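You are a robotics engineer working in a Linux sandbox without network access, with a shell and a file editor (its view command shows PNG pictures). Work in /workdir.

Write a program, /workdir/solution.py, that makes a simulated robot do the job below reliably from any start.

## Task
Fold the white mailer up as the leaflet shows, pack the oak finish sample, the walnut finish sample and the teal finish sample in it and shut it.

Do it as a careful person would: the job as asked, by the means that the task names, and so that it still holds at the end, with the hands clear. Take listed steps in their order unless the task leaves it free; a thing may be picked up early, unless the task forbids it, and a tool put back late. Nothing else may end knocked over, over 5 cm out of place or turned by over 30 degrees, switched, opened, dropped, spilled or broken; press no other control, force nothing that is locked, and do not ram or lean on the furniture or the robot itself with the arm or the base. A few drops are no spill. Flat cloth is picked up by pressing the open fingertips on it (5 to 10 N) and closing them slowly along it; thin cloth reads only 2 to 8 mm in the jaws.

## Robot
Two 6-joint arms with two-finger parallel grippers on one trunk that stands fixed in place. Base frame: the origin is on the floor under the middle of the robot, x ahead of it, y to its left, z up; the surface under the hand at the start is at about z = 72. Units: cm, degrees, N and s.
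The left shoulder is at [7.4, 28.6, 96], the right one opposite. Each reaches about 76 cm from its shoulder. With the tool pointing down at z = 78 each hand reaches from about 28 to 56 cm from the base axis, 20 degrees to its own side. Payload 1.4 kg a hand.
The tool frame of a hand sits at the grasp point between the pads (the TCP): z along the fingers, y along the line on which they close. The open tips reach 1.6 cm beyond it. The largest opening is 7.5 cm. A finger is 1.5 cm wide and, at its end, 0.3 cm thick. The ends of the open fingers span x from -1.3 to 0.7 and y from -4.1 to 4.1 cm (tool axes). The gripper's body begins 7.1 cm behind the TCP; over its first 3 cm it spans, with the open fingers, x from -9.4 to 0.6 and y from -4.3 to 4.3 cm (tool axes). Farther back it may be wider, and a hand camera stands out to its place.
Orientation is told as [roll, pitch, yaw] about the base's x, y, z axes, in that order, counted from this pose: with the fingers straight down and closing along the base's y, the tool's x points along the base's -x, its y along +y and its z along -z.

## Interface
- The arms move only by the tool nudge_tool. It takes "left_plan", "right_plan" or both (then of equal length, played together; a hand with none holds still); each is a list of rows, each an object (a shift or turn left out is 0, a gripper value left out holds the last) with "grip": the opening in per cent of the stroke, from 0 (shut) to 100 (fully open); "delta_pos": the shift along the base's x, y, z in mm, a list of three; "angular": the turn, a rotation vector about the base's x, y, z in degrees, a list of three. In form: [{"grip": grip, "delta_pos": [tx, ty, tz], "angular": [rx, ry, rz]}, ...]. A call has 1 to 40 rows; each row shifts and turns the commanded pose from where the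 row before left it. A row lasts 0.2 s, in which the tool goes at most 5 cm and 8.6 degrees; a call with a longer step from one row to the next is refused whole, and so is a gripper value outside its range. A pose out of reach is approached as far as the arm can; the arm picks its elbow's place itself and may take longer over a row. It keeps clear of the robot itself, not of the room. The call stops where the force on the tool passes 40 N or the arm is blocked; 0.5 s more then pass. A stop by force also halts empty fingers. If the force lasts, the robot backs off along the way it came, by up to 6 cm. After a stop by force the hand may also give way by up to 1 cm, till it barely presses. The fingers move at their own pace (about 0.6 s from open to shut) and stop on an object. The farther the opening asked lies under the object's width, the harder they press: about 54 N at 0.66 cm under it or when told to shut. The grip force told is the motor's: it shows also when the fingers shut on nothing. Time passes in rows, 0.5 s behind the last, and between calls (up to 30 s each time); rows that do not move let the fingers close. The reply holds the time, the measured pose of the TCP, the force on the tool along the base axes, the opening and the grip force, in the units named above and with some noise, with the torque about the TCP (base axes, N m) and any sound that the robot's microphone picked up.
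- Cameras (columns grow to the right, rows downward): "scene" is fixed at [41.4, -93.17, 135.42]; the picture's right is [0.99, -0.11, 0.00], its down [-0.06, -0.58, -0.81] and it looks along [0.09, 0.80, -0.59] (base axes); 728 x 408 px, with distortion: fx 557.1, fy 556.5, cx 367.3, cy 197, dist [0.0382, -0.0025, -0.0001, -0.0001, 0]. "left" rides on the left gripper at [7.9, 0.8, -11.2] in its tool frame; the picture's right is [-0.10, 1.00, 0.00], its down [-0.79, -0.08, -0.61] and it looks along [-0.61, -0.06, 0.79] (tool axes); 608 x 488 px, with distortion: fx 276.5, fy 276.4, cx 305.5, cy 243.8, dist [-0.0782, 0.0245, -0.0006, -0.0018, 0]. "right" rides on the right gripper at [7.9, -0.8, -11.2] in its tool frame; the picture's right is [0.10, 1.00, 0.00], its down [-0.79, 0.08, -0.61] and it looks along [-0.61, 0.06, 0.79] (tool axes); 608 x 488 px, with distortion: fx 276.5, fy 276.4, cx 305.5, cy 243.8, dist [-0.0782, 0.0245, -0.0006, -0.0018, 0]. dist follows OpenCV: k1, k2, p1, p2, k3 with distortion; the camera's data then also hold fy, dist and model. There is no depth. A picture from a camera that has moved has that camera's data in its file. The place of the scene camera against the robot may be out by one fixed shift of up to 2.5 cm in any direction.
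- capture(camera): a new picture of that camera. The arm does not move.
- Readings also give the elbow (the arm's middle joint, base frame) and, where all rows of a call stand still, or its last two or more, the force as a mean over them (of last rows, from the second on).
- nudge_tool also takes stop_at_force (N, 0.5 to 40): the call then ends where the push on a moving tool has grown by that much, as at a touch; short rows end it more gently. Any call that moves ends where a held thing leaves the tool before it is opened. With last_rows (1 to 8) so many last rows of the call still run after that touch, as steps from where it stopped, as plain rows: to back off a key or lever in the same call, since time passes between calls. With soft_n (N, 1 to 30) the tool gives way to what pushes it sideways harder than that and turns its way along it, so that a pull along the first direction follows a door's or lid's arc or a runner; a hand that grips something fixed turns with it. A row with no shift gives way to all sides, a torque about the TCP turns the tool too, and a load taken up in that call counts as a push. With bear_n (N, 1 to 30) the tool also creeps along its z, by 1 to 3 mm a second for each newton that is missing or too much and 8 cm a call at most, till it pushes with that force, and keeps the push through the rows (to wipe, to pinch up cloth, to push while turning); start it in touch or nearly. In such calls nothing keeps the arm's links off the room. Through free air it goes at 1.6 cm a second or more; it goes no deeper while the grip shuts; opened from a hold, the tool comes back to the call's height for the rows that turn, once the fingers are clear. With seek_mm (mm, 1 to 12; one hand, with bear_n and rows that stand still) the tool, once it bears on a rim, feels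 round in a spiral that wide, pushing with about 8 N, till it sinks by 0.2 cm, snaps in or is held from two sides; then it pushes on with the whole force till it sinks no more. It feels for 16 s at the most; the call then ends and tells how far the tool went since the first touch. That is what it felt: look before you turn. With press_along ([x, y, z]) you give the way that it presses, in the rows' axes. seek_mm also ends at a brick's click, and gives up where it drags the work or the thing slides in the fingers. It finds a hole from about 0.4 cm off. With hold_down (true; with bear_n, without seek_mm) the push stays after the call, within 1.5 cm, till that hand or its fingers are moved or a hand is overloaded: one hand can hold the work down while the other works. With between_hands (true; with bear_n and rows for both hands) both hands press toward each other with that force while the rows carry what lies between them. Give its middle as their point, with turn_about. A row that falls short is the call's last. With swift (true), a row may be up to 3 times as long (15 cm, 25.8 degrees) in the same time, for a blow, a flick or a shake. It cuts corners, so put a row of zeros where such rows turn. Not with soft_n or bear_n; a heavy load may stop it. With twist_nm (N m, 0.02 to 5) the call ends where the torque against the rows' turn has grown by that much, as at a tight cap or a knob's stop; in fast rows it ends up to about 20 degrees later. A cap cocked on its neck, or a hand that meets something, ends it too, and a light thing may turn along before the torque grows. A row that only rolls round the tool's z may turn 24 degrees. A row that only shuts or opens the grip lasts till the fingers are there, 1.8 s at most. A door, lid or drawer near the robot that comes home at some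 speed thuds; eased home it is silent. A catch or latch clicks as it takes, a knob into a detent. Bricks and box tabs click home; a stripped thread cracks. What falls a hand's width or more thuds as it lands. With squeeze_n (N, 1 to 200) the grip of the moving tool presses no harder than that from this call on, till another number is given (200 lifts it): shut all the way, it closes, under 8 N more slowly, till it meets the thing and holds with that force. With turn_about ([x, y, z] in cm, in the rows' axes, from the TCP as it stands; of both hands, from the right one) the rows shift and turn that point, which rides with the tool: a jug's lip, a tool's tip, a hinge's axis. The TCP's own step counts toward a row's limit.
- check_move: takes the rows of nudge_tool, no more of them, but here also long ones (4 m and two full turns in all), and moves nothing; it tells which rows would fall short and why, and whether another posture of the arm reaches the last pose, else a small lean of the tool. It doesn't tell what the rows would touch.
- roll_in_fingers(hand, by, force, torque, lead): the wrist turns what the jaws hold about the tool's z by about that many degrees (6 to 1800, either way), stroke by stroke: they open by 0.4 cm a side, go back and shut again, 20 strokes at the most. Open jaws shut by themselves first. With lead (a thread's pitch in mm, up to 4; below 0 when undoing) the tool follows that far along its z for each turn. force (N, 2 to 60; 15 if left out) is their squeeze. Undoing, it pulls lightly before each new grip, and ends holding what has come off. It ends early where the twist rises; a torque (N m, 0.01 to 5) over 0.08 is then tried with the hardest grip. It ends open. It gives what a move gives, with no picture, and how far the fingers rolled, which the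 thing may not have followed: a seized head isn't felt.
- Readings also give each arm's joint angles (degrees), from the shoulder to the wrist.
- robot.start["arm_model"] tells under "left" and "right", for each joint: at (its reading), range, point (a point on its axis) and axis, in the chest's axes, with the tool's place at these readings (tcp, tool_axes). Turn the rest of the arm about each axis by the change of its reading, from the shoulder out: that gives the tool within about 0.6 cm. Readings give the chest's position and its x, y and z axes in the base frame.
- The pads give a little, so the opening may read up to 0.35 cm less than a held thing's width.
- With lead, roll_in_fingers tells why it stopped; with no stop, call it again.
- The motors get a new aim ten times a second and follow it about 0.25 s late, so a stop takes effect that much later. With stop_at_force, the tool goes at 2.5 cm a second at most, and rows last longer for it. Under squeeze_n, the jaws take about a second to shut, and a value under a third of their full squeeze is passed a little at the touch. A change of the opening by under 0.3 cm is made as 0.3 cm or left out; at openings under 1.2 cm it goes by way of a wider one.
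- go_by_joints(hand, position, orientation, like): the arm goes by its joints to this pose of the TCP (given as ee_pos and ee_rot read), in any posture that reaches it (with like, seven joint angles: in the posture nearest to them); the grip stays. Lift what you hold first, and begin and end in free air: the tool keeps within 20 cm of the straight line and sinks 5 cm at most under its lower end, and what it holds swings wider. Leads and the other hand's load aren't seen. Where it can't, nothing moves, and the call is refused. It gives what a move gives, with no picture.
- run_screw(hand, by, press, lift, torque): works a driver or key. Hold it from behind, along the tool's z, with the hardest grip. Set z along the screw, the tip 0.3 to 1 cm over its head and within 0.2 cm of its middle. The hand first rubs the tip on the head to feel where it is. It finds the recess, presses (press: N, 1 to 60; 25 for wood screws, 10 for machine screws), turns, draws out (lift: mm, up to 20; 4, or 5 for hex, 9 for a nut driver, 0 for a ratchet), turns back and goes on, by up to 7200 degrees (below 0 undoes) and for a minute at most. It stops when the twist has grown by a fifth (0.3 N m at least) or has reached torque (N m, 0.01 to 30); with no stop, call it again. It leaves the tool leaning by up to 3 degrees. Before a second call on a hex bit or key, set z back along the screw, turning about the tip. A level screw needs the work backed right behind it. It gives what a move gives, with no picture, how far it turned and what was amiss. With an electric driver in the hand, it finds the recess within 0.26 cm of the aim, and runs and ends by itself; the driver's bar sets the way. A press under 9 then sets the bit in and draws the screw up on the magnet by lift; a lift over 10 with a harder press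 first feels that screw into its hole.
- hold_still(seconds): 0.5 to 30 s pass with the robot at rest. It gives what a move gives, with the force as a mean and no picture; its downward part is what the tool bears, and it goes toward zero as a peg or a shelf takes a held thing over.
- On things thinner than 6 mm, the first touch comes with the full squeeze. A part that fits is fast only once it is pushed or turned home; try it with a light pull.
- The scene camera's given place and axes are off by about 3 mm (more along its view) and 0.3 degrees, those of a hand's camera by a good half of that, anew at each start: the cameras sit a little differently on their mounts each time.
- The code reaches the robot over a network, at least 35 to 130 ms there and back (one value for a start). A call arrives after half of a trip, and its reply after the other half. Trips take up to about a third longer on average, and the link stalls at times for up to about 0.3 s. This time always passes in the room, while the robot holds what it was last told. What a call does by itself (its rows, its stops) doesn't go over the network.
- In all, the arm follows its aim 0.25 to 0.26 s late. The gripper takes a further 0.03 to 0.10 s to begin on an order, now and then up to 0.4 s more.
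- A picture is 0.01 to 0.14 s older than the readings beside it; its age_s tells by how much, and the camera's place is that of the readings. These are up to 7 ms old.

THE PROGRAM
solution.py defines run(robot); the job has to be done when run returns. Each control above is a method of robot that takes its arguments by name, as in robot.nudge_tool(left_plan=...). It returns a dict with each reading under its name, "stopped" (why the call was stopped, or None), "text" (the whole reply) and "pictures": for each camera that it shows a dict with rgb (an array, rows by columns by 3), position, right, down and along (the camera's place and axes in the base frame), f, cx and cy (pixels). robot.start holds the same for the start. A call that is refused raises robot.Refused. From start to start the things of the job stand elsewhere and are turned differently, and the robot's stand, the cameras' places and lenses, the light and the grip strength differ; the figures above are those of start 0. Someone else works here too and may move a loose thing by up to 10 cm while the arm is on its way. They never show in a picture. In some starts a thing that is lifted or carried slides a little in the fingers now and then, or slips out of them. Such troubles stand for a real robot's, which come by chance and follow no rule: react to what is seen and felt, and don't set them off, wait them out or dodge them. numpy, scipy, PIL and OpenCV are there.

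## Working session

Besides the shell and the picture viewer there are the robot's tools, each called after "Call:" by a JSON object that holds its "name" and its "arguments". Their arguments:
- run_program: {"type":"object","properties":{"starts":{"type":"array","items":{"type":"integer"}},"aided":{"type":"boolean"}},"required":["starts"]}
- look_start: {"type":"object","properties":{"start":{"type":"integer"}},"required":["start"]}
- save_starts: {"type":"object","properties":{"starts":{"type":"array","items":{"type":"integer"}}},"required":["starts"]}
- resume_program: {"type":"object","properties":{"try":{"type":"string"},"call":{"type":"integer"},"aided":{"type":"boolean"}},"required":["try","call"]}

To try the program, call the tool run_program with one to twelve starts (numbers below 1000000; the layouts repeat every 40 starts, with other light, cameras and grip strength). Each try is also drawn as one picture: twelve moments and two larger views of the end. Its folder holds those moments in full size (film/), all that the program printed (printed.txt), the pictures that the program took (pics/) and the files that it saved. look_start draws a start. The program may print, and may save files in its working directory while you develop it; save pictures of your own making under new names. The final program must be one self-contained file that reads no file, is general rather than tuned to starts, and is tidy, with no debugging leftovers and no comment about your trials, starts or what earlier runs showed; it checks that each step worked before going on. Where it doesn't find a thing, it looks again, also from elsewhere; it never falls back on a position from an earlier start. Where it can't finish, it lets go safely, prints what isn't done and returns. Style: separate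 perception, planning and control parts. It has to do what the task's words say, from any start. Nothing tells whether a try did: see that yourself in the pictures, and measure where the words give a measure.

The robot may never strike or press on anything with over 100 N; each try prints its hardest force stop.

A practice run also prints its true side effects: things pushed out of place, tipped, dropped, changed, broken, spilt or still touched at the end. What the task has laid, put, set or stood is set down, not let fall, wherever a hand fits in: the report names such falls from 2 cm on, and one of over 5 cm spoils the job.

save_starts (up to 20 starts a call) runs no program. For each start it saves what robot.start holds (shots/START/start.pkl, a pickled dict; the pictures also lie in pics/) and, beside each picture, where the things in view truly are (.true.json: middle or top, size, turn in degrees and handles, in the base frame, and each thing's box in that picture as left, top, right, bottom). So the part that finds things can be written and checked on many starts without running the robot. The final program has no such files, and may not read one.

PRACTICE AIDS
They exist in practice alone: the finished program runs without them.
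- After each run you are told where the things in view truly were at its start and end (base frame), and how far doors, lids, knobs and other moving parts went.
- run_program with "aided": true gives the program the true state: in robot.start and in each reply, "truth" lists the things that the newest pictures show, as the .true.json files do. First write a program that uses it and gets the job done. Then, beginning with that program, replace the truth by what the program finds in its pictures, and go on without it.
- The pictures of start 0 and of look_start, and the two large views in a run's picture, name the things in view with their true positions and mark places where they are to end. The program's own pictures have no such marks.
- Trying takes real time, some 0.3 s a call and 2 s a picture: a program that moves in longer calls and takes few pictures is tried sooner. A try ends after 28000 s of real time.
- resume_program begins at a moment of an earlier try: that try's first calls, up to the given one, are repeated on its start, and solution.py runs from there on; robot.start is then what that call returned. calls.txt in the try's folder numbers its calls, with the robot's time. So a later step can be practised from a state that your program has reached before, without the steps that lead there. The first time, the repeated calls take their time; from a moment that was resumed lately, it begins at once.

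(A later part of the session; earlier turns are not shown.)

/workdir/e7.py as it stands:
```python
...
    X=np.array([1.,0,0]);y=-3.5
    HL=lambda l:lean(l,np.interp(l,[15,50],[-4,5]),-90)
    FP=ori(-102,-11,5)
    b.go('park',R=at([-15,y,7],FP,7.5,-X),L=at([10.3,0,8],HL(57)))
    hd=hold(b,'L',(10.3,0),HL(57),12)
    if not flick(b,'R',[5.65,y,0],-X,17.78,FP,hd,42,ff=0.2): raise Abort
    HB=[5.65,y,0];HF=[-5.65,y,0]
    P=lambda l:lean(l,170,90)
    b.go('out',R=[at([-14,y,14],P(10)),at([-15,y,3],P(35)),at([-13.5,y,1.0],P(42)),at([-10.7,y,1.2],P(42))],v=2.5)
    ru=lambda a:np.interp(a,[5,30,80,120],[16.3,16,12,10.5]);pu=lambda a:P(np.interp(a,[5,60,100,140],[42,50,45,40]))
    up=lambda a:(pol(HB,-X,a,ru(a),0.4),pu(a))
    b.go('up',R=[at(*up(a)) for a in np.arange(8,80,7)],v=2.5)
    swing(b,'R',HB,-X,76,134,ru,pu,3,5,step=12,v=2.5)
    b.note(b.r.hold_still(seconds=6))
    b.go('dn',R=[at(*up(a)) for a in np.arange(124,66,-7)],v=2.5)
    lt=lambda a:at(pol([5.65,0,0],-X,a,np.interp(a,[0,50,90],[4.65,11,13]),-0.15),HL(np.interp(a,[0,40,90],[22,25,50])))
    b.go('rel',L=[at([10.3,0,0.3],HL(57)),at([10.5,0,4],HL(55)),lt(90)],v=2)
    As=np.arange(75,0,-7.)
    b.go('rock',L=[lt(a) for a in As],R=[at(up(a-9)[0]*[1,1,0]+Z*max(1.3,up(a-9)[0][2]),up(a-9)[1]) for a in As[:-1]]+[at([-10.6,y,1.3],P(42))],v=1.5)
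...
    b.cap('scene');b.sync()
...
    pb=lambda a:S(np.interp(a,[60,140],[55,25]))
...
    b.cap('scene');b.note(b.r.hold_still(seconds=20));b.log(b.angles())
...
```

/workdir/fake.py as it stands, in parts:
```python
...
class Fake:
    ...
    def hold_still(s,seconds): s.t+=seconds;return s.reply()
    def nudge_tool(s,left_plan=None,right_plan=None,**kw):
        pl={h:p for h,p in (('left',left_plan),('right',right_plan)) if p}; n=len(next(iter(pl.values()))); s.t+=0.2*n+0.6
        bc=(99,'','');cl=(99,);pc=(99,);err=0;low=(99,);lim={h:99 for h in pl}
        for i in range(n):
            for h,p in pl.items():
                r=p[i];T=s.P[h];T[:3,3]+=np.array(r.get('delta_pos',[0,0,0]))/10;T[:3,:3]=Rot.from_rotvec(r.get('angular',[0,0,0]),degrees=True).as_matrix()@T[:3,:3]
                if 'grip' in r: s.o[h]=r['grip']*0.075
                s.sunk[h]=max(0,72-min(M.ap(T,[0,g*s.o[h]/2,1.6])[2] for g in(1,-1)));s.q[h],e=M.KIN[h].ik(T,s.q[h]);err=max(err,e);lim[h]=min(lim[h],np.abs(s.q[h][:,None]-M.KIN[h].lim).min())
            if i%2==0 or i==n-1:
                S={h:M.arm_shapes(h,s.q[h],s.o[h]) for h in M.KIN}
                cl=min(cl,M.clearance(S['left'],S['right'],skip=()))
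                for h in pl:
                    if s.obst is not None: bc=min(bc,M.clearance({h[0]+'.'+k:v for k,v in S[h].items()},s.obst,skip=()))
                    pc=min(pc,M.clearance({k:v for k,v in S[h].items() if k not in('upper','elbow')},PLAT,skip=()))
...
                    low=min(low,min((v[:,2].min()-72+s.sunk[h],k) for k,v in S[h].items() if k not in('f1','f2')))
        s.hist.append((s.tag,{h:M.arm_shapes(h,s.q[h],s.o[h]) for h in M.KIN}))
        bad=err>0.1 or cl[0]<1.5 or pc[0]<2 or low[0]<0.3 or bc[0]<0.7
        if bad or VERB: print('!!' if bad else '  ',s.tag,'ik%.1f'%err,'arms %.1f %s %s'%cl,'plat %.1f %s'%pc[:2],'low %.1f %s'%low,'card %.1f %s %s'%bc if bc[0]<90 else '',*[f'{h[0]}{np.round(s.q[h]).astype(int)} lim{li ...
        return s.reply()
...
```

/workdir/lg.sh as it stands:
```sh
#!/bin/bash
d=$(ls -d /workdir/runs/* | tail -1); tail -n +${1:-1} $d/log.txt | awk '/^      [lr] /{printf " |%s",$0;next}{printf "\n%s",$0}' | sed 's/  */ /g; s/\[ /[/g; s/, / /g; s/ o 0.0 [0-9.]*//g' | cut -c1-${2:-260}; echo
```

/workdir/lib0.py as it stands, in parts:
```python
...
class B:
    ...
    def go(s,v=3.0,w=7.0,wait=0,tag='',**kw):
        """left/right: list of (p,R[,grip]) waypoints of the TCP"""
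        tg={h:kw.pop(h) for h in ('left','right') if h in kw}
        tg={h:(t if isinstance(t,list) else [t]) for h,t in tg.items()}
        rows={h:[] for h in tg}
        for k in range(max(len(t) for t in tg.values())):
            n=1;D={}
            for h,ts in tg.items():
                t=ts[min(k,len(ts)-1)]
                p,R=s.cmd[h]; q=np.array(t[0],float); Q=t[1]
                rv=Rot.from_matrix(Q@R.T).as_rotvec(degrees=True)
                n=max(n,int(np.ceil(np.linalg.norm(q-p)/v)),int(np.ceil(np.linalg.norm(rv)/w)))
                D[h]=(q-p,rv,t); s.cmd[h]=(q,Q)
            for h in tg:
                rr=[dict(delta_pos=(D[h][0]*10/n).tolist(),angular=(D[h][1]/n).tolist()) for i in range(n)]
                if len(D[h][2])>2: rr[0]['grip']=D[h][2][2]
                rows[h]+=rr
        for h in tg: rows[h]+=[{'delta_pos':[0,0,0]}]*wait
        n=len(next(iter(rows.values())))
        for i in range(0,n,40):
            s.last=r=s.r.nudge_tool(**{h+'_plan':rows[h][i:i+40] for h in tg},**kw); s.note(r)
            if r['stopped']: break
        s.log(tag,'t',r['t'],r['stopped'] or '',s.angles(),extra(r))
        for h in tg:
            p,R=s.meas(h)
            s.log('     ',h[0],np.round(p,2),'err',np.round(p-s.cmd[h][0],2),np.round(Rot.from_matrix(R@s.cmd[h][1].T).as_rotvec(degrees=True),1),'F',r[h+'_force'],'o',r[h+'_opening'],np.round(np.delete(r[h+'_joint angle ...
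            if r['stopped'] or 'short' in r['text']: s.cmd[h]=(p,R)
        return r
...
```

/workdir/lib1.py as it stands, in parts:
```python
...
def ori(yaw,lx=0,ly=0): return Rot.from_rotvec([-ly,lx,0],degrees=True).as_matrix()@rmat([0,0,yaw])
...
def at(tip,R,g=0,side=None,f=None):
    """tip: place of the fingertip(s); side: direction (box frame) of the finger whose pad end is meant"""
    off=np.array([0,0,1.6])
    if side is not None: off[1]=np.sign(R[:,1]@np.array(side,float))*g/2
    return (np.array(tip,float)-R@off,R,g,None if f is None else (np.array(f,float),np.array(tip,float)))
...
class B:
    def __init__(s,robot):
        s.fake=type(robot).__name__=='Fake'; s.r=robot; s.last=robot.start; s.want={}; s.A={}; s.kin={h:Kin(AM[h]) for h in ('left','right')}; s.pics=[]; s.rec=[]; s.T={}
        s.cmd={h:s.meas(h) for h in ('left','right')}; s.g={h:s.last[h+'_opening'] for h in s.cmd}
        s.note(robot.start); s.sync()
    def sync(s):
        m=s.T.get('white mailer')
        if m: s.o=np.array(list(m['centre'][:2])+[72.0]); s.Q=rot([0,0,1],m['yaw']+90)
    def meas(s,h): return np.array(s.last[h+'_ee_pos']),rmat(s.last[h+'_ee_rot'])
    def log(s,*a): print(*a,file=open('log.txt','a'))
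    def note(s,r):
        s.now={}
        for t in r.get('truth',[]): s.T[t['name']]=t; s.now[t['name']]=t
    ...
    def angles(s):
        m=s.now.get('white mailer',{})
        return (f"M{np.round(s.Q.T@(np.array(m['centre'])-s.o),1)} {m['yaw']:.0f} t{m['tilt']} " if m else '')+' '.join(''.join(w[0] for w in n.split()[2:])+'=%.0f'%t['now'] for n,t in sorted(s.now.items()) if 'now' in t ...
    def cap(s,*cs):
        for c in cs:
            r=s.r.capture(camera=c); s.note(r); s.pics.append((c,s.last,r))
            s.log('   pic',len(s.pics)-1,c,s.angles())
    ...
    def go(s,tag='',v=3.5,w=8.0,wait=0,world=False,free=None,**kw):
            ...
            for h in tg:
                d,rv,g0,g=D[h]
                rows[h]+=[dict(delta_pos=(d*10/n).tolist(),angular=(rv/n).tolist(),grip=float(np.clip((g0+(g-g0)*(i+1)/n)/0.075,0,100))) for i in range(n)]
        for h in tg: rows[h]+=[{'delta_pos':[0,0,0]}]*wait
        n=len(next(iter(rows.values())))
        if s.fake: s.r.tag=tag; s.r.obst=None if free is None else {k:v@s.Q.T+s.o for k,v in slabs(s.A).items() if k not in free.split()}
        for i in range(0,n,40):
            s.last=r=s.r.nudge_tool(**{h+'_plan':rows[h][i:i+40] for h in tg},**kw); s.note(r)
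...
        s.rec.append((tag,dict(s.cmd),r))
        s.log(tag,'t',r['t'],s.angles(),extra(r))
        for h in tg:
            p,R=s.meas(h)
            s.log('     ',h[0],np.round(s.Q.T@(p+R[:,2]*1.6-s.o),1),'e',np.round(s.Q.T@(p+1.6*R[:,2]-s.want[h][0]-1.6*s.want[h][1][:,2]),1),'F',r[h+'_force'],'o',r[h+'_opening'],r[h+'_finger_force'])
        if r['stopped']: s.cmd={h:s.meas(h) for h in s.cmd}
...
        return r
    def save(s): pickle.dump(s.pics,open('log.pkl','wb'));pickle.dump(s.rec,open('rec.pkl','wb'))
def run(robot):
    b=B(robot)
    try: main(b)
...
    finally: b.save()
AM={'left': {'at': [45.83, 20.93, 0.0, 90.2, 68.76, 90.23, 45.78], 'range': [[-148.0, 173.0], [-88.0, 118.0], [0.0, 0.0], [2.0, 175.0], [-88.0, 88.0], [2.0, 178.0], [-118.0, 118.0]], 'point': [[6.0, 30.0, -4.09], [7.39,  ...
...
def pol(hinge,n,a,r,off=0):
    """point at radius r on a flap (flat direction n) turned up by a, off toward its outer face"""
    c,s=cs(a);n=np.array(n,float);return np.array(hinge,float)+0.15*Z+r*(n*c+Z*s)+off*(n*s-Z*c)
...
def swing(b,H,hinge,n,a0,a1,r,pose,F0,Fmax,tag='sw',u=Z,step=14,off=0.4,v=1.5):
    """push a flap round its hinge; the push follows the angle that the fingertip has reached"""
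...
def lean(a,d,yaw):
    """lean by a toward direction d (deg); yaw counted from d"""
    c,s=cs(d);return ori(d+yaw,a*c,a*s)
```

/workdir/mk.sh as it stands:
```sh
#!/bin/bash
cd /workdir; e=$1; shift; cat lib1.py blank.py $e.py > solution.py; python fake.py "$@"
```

```bash
cd /workdir && cat > lg2.sh <<'E'
#!/bin/bash
/workdir/lg.sh 1 400 | grep -v -E '^(down|hold0|park| pic)' | sed -E 's/ \| [lr] \[[^]]*\] e/ e/g; s/ t [0-9.]+ / /; s/ [a-z]+=-?[0-2]\b//g; s/ t0//' | cut -c1-${1:-170} | awk '/^ am/{printf "%s",$0;next}{printf "\n%s",$0}'; echo
E
chmod +x lg2.sh; ./lg2.sh
```

```text
away M[0. 0. 0.2] 15 bw=78 fw=70 e [0.2 -0.3 0. ] F [1.8 -0.1 0.6]
away M[0. 0. 0.2] 15 bw=78 left hand out of reach approached as far as the arm can: row 6 (row 6: the arm would meet the robot's body; short by 3.1 cm and 6.0 degrees) e 
g0 M[-8.1 -7.8 0.1] 97 bw=82 fw=70 e [0.3 0.5 -0. ] F [0.4 -0.5 0.5] o 4.99 0.0
g1 M[-8.1 -7.9 0.1] 98 bw=80 fw=70 e [0.1 0.6 0.1] F [-0.6 0.1 -0.2]
carry M[-8.1 -7.9 0.1] 98 bw=80 fw=70 e [0.3 0.7 -0.2] F [0.0 -0.5 0.4]
hold M[-2.3 3. 0.2] 89 bw=80 fw=69 rlw=4 left hand out of reach approached as far as the arm can: row 7 (row 7: joint 6 at its end (1 is at the shoulder); short by 0.4 cm
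e0 M[-2.4 3. 0.2] 89 t1 bw=80 fw=69 rlw=4 right hand out of reach approached as far as the arm can: row 10 (row 10: joint 6 at its end (1 is at the shoulder); short by 1.
rbe M[-2.4 3. 0.2] 89 t1 bw=80 fw=69 rlw=4 right hand out of reach approached as far as the arm can: row 1 (row 1: joint 6 at its end (1 is at the shoulder); short by 1.3 am 209 rm 21.7 F 0.0
e1 M[-2.4 3. 0.2] 89 t1 bw=80 fw=69 rlw=4 right hand out of reach approached as far as the arm can: row 1 (row 1: joint 6 at its end (1 is at the shoulder); short by 2.0 
e2 M[-2.4 3. 0.2] 89 t1 bw=80 fw=69 rlw=4 right hand out of reach approached as far as the arm can: row 1 (row 1: joint 6 at its end (1 is at the shoulder); short by 2.9 
e0 M[-2.4 3. 0.2] 89 t1 bw=79 fw=69 rlw=4 right hand out of reach approached as far as the arm can: row 1 (row 1: joint 6 at its end (1 is at the shoulder); short by 2.3 
rfe M[-2.4 3. 0.3] 89 t1 bw=79 fw=69 rlw=4 right hand out of reach approached as far as the arm can: row 1 (row 1: joint 6 at its end (1 is at the shoulder); short by 0.7 am 134 rm 26.8 F 0.0
rfe M[-2.4 3. 0.3] 89 t1 bw=79 fw=69 rlw=4 right hand out of reach approached as far as the arm can: row 2 (row 2: joint 6 at its end (1 is at the shoulder); short by 1.6 am 135 rm 25.2 F 3.5
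rfe M[-2.4 3. 0.3] 89 t1 bw=79 rlw=4 right hand out of reach approached as far as the arm can: row 1 (row 1: joint 6 at its end (1 is at the shoulder); short by 0.7 cm an am 135 rm 24.7 F 3.5
e1 M[-2.4 3. 0.3] 89 t1 bw=79 rlw=4 right hand out of reach approached as far as the arm can: row 1 (row 1: joint 6 at its end (1 is at the shoulder); short by 1.8 cm and
e2 M[-2.4 3. 0.3] 89 t1 bw=79 rlw=4 right hand out of reach approached as far as the arm can: row 1 (row 1: joint 6 at its end (1 is at the shoulder); short by 3.1 cm and
open M[-2.5 3. 0.3] 89 t1 bw=79 rlw=4 left hand out of reach approached as far as the arm can: row 1 (row 1: joint 6 at its end (1 is at the shoulder); short by 1.2 cm an
off M[-2.6 3.1 0.4] 89 t1 bw=80 rlw=4 left hand out of reach approached as far as the arm can: row 1 (row 1: joint 6 at its end (1 is at the shoulder); short by 1.3 cm an
g0 M[-0.5 -0.1 0.2] 92 bw=80 rlw=6 right hand out of reach approached as far as the arm can: row 2 (row 2: joint 6 at its end (1 is at the shoulder); short by 2.2 cm and 
g1 M[-3.2 -1.2 0.1] 103 bw=79 right hand out of reach approached as far as the arm can: row 1 (row 1: the arm would meet the other arm; short by 1.9 cm and 3.0 degrees) e
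hold M[-3.2 -1.2 0.1] 103 bw=78 right hand out of reach approached as far as the arm can: row 1 (row 1: the arm would meet the other arm; short by 0.7 cm and 1.0 degrees)
e0 M[-0.1 0.1 0.2] 103 bw=78 left hand out of reach approached as far as the arm can: row 1 (row 1: the arm would meet the other arm; short by 3.6 cm and 7.0 degrees) e [
lbe M[-0.1 0.2 0.2] 103 bw=78 left hand out of reach approached as far as the arm can: row 1 (row 1: the arm would meet the other arm; short by 1.4 cm and 4.0 degrees) e  am 205 rm 22.6 F 0.0
e1 M[-0.1 0.2 0.1] 103 bw=78 left hand out of reach approached as far as the arm can: row 1 (row 1: joint 6 at its end (1 is at the shoulder); short by 1.7 cm and 7.0 deg
e2 M[-0.1 0.2 0.1] 103 bw=78 left hand out of reach approached as far as the arm can: row 1 (row 1: joint 6 at its end (1 is at the shoulder); short by 2.6 cm and 8.0 deg
e0 M[-0.1 0.2 0.1] 103 bw=78 left hand out of reach approached as far as the arm can: row 1 (row 1: joint 6 at its end (1 is at the shoulder); short by 2.7 cm and 8.0 deg
lfe M[-0.1 0.2 0.1] 103 bw=78 left hand out of reach approached as far as the arm can: row 1 (row 1: joint 6 at its end (1 is at the shoulder); short by 1.6 cm and 5.0 de am 137 rm 29.5 F 0.0
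lfe M[-0.1 0.2 0.1] 103 bw=78 left hand out of reach approached as far as the arm can: row 1 (row 1: joint 6 at its end (1 is at the shoulder); short by 1.5 cm and 6.0 de am 137 rm 29.4 F 3.5
lfe M[-0.1 0.2 0.1] 103 bw=78 left hand out of reach approached as far as the arm can: row 1 (row 1: joint 6 at its end (1 is at the shoulder); short by 1.5 cm and 6.0 de am 137 rm 29.4 F 3.5
e1 M[-0.1 0.2 0.1] 103 bw=78 left hand out of reach approached as far as the arm can: row 1 (row 1: joint 6 at its end (1 is at the shoulder); short by 1.9 cm and 8.0 deg
e2 M[-0.1 0.2 0.1] 103 bw=78 left hand out of reach approached as far as the arm can: row 1 (row 1: joint 6 at its end (1 is at the shoulder); short by 2.4 cm and 8.0 deg
open M[-0.1 0.2 0.1] 103 bw=78 right hand out of reach approached as far as the arm can: row 1 (row 1: the arm would meet the other arm; short by 3.3 cm and 2.0 degrees) 
off M[-0.1 0.2 0.1] 103 bw=78 right hand out of reach approached as far as the arm can: row 1 (row 1: the arm would meet the other arm; short by 3.5 cm and 2.0 degrees) e
M[-0.1 0.2 0.1] 103 bw=78
```

```bash
cd /workdir && python - <<'E'
s=open('lib1.py').read()
s=s.replace("            if 'short' in r['text']: s.cmd[h]=(p,R)\n","")
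s=s.replace("        if r['stopped']: s.cmd={h:s.meas(h) for h in s.cmd}\n","        if r['stopped']: s.cmd={h:s.meas(h) for h in s.cmd}\n        if 'short by' in r['text'] or r['stopped'] and tag not in ('hold','touch'): raise Abort\n")
s=s.replace("            if r['stopped']: break\n","            if r['stopped'] or 'short by' in r['text']: break\n")
s=s.replace("class B:","class Abort(Exception): pass\nclass B:")
s=s.replace("    try: main(b)\n","    try: main(b)\n    except Abort: b.cap('scene','left','right')\n")
open('lib1.py','w').write(s)
s=open('fake.py').read()
s=s.replace("                    low=min(","                    pc=min(pc,(min(v[:,0].min() for k,v in S[h].items() if k in('cam','rod','motor','m5','rail'))-13,'x13'))\n                    low=min(")
open('fake.py','w').write(s)
s=open('e7.py').read()
a=s.index("    b.go('hold',L=[at([-.4")
s=s[:a].replace("[6.05,11,13]","[4.65,11,13]").replace("[12,22,50]","[22,25,50]").replace("def main(b):","def walls(b):").replace("return\n","raise Abort\n")+'''    H2=lean(22,0,-90)
    b.go('hold',L=[at([1,0,0.3],H2),at([1,0,0.3],H2,f=-19*Z)],v=0.7)
    b.cap('scene');b.sync()
    pf=lambda a:P(np.interp(a,[30,60,110,140],[42,30,32,38]))
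    swing(b,'R',HF,-X,20,148,lambda a:np.interp(a,[30,140],[5.2,4.8]),pf,5.5,8.5,step=16)
    b.note(b.r.hold_still(seconds=15));b.log(b.angles())
    b.go('rel',R=[at(pol(HF,-X,a,4.8,0.4),pf(a)) for a in np.arange(140,69,-10)]+[at([-9.5,y,4],P(40)),at([-8.5,0,1.2],P(50)),at([-6.5,0,1.0],P(50))],v=2.5)
    b.A=dict(fw=84,bw=62)
    b.go('rel',L=[at([1,0,0.3],H2),at([2,0,3],H2),at([4,0,12],H2)],v=2.5)
    S=lambda l:lean(l,5,-90)
    b.go('over',L=[at([8,0,24],ori(-80,15,22)),at([21,0,24],ori(-80,25,25)),at([20,0,14],ori(-82,42,15)),at([14,0,8],S(55))],v=4.5,free='fw')
    pb=lambda a:S(np.interp(a,[60,140],[55,25]))
    swing(b,'L',[5.65,0,0],X,58,148,7.3,pb,2.5,5,step=16)
    b.cap('scene');b.note(b.r.hold_still(seconds=20));b.log(b.angles())
    b.go('rel',L=[at(pol([5.65,0,0],X,a,7.3,0.4),pb(a)) for a in np.arange(140,65,-10)]+[at([13,0,8],S(45))],v=2.5)
    b.go('rel',R=[at([-9,0,2],P(48)),at([-13,y,12],P(20))],v=2.5)
    b.cap('scene');b.sync();b.log(b.angles())
    b.A=dict(fw=84,bw=80)
    b.go('away',R=at([30,-30,92],ori(0),0),world=True)
    b.go('away',L=[at([16,0,26],ori(-80,20,25)),at([-2,0,26],ori(-85,0,25)),at([-7,8,17],ori(-90,-6,22))],free='')
def main(b): walls(b)
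'''
open('e7.py','w').write(s)
E
./mk.sh e7 21 40.7 11 75
```

```text
!! away ik0.0 arms 22.6 m5 rail plat 1.5 x13 low 14.6 rail card 3.5 l.f1 tuck l[ 48  11 110  44 107  31] lim24
time 112
```

Call:
{"name": "resume_program", "arguments": {"try": "027_start21", "call": 24, "aided": true}}

```text
start 21: the program ran to its end; ended at 166 s after 59 calls; force stops 0; side effects: none; picture: runs/038_start21/film.png
truly, at the start (base frame, cm): white mailer middle [40.7, 5.3, 72.1], turned -67.0 degrees; oak finish sample middle [36.9, -24.5, 74.2], turned -94.0 degrees; white mailer inside top [41.0, 5.5, 72.3], turned -67.0 degrees; walnut finish sample middle [45.8, -25.0, 74.2], turned -94.0 degrees; teal finish sample middle [54.8, -25.6, 74.2], turned -94.0 degrees; white mailer front wall middle [32.5, 1.8, 72.1], turned to 0.0 degrees (shut 90.0, open 0.0); white mailer left front ear middle [27.9, 12.9, 72.1], turned to -0.0 degrees (shut 90.0, open 0.0); sample board middle [45.8, -25.0, 72.7], turned -94.0 degrees; white mailer right front ear middle [37.3, -9.2, 72.1], turned to -0.0 degrees (shut 90.0, open 0.0); white mailer left outer wall middle [35.5, 17.3, 72.1], turned to -0.0 degrees (shut 90.0, open 0.0); white mailer right inner wall middle [48.6, -13.3, 72.1], turned to 0.0 degrees (shut 90.0, open 0.0); white mailer left wall top middle [34.1, 20.6, 72.1], turned to 0.0 degrees (shut 90.0, open 0.0); white mailer right wall top middle [47.2, -10.0, 72.1], turned to 0.0 degrees (shut 90.0, open 0.0); white mailer right outer wall middle [45.8, -6.7, 72.1], turned to -0.0 degrees (shut 90.0, open 0.0); white mailer left inner wall middle [32.7, 23.9, 72.1], turned to 0.0 degrees (shut 90.0, open 0.0); white mailer back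 wall middle [48.9, 8.8, 72.1], turned to -0.0 degrees (shut 90.0, open 0.0)
truly, at the end (base frame, cm): white mailer middle [40.8, 10.1, 72.1], turned -11.0 degrees; oak finish sample middle [36.9, -24.5, 74.2], turned -94.0 degrees; white mailer inside top [40.9, 10.5, 72.3], turned -11.0 degrees; walnut finish sample middle [45.8, -25.0, 74.2], turned -94.0 degrees; teal finish sample middle [54.8, -25.6, 74.2], turned -94.0 degrees; white mailer left front ear middle [27.8, 6.4, 75.2], turned to -1.0 degrees (shut 90.0, open 0.0); white mailer left lid wing middle [31.4, 19.5, 84.0], turned to 0.0 degrees (shut 90.0, open 0.0); white mailer front wall middle [39.6, 4.1, 75.3], turned to 81.4 degrees (shut 90.0, open 0.0); white mailer tuck flap middle [42.5, 18.5, 92.3], turned to 0.0 degrees (shut 90.0, open 0.0); white mailer lid middle [42.3, 17.3, 84.0], turned to 0.1 degrees (shut 90.0, open 0.0); white mailer left outer wall middle [28.0, 12.7, 72.2], turned to 0.0 degrees (shut 90.0, open 0.0); white mailer left back ear middle [30.3, 18.5, 75.2], turned to -0.8 degrees (shut 90.0, open 0.0); white mailer left wall top middle [24.5, 13.4, 72.1], turned to -0.0 degrees (shut 90.0, open 0.0); white mailer back wall middle [42.1, 16.1, 75.4], turned to 81.7 degrees (shut 90.0, open 0.0); white mailer left inner wall middle [21.0, 14.1, 72.1], turned to -0.0 degrees (shut 90.0, open 0.0); white mailer right front ear middle [51.4, 1.7, 75.2], turned to -1.0 degrees (shut 90.0, open 0.0)
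truly, parts that move: white mailer front wall turns from 90 (shut) to 0 (open) degrees: 0 at the start, 0 to 137.3 on the way, 81.4 at the end; white mailer left front ear turns from 90 (shut) to 0 (open) degrees: -0 at the start, -5 to -0 on the way, -1 at the end; white mailer right front ear turns from 90 (shut) to 0 (open) degrees: -0 at the start, -5 to 0.1 on the way, -1 at the end; white mailer left outer wall turns from 90 (shut) to 0 (open) degrees: -0 at the start, -0.3 to 0.5 on the way, 0 at the end; white mailer right inner wall turns from 90 (shut) to 0 (open) degrees: 0 at the start, 0 to 0 on the way, -0 at the end; white mailer left wall top turns from 90 (shut) to 0 (open) degrees: 0 at the start, 0 to 0 on the way, -0 at the end; white mailer right wall top turns from 90 (shut) to 0 (open) degrees: 0 at the start, 0 to 0 on the way, -0 at the end; white mailer right outer wall turns from 90 (shut) to 0 (open) degrees: -0 at the start, -0.3 to 0.4 on the way, 0 at the end
```

```bash
cd /workdir; ./lg2.sh 110 | sed -E 's/ F \[[^]]*\]//' ; tail -1 runs/038*/calls.txt
```

```text
hold M[0. 0. 0.2] -15 e [0.1 -0.3 0.6]
over M[0. 0. 0.2] -15 e [-0. -0. 0.2] o 7.51 0.1
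push M[0. 0. 0.2] -15 e [0. -0.3 0.5] e [1. -0.2 0.5] F [-1.6 -5.4 3.6] o 7.51 0.1
rise M[0. 0. 0.4] -15 t2 e [2.9 -0.3 0.1] o 7.51 0.1
RES 0 -2.11
ease M[0. 0. 0.4] -15 t2 e [0.1 -0.3 0.5] e [-0.6 -0. 0.5] F [1.7 1.2 0.7] o 7.51 0.1
back M[0. 0. 0.4] -15 t2 e [-0. -0.2 0.6] o 7.51 0.1
over M[0. 0. 0.4] -15 t2 e [-0. -0. 0.3] o 7.51 0.1
push M[0. 0. 0.4] -15 t2 e [0. -0.3 0.5] e [1. -0.3 0.5] F [-2.3 -6.1 2.8] o 7.51 0.5
rise M[1.2 0. 3.8] -15 t40 bw=39 fw=6 e [0.8 -0.2 -0.2] o 7.51 0.5
RES 1 -0.78
ease M[0. 0. 1.] -15 t9 bw=8 e [0.1 -0.3 0.5] e [-0.7 -0.1 0.7] F [2.4 1.4 1.0] o 7.51 0.1
out M[0. 0. 1.] -15 t9 bw=8 e [-0. -0.2 0.3]
up M[3.4 -0. 5.4] -15 t67 bw=67 e [-1. -0.1 -0.5]
sw M[5.1 0. 5.8] -15 t84 bw=84 e [0.1 -0.1 0.7] am 89 rm 12.4 F 2.8
sw M[6.5 -0. 5.7] -15 t100 bw=100 e [0.7 0. 1.6] am 103 rm 12.5 F 2.3
sw M[7.9 0. 5.4] -15 t113 bw=113 e [1.3 0. 2.8] am 115 rm 12.5 F 2.3
sw M[8.8 0.1 4.9] -15 t124 bw=124 e [0.8 -0. 1.8] am 125 rm 10.9 F 2.8
sw M[9.4 0. 4.4] -15 t132 bw=131 e [0.5 -0. 1.3] am 131 rm 10.3 F 3.4
dn M[4.4 0.1 5.7] -15 t78 bw=78 e [-0.2 0. -0.2]
rel M[4. 0. 5.6] -15 t74 bw=74 e [0.1 -0.2 0.1]
rock M[0. 0. 1.] -14 t8 bw=63 e [-0.2 -0.1 0.6] e [-0.1 -0. 0.1] F [-0.4 0.0 -0.3]
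hold M[0.2 -0. 0.1] -14 bw=63 fw=11 e [-0.3 -0.2 0. ]
sw M[0.1 -0.1 0.1] -14 bw=63 fw=22 e [-0.7 0.2 -0.2] am 31 rm 5.7 F 6.2
sw M[0.4 -0.1 0.1] -13 bw=63 fw=35 e [-0.3 -0.1 0.6] am 49 rm 5.5 F 5.9
sw M[0.6 -0.2 0.1] -12 bw=63 fw=66 e [1. -0.1 2.1] am 82 rm 6.1 F 3.7
sw M[0.6 -0.2 0.1] -12 bw=63 fw=70 e [-0.3 -0.2 0.7] am 92 rm 4.5 F 4.2
sw M[0.6 -0.2 0.1] -12 bw=63 fw=72 e [-0.8 -0.2 0.4] am 96 rm 4.3 F 5.4
sw M[0.6 -0.2 0.1] -12 bw=63 fw=74 e [-0.9 -0.1 -0.2] am 100 rm 4.0 F 6.3
sw M[0.6 -0.2 0.1] -12 bw=63 fw=81 e [-1.1 -0.1 -0.5] am 106 rm 4.1 F 7.2
sw M[0.6 -0.2 0.1] -12 bw=63 fw=97 e [-0.9 -0.1 -0.6] am 117 rm 4.4 F 7.7
sw M[0.6 -0.2 0.1] -12 bw=63 fw=118 e [-0.7 0. -0.6] am 131 rm 4.7 F 7.8
sw M[0.6 -0.2 0.1] -12 bw=63 fw=136 e [-0.9 0.1 -0.3] am 144 rm 4.8 F 8.1
sw M[0.6 -0.2 0.1] -12 bw=63 fw=137 lfe=-4 rfe=-4 e [-0.9 0.1 -0.3] am 145 rm 4.8 F 8.4
M[0.6 -0.2 0.1] -12 bw=63 fw=137 lfe=-5 rfe=-5
rel M[0.6 -0.2 0.1] -12 bw=63 fw=82 e [0.1 -0.2 0.5]
rel M[0.6 -0.2 0.1] -12 bw=63 fw=82 e [0. -0. -0.2]
over M[0.6 -0.2 0.1] -12 bw=63 fw=82 e [-0.2 -0.1 -0.1]
sw M[-0.9 -0.2 0.2] -11 bw=72 fw=81 e [-0.7 -0.1 0.6] am 80 rm 7.7 F 1.5
sw M[-0.9 -0.2 0.2] -11 bw=90 fw=81 e [-0.2 -0.1 0.2] am 98 rm 7.3 F 1.3
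sw M[-0.9 -0.2 0.2] -11 bw=106 fw=81 e [0. -0.1 -0. ] am 114 rm 7.1 F 1.3
sw M[-0.9 -0.2 0.1] -11 bw=123 fw=81 e [0.2 -0.1 0. ] am 128 rm 7.2 F 1.5
sw M[-0.9 -0.3 0.2] -12 bw=135 fw=81 e [0.4 -0.1 0.3] am 140 rm 7.2 F 2.1
sw M[-0.9 -0.3 0.1] -12 bw=137 fw=81 e [0.6 -0.1 0.6] am 142 rm 7.2 F 3.1
sw M[-1. -0.4 0.1] -12 bw=138 fw=81 lbe=-4 rbe=-4 e [0.6 -0.1 0.5] am 142 rm 7.3 F 3.9
sw M[-1. -0.4 0.1] -12 bw=139 fw=81 lbe=-5 rbe=-5 e [0.5 -0.1 0.3] am 144 rm 7.3 F 4.6
sw M[-1. -0.4 0.1] -12 bw=140 fw=81 lbe=-7 rbe=-7 e [0.4 -0.1 0.3] am 144 rm 7.3 F 5.0
sw M[-1. -0.4 0.1] -12 bw=140 fw=81 lbe=-8 rbe=-8 e [0.4 -0.1 0.2] am 145 rm 7.3 F 5.0
M[-1. -0.4 0.1] -12 bw=140 fw=81 lbe=-9 rbe=-9
rel M[-1.1 -0.3 0.1] -11 bw=82 fw=81 e [0.1 0.1 0.1]
rel M[-1.1 -0.3 0.1] -11 bw=82 fw=81 e [-0.2 0. 0.2]
M[0. 0. 0.1] -11 bw=82 fw=81
away M[0. 0. 0.1] -11 bw=82 fw=81 e [-0.1 -0.3 0.2]
away M[0. 0. 0.1] -11 bw=82 fw=81 e [-0. -0.1 0.4]

83 166.1 s nudge_tool
```

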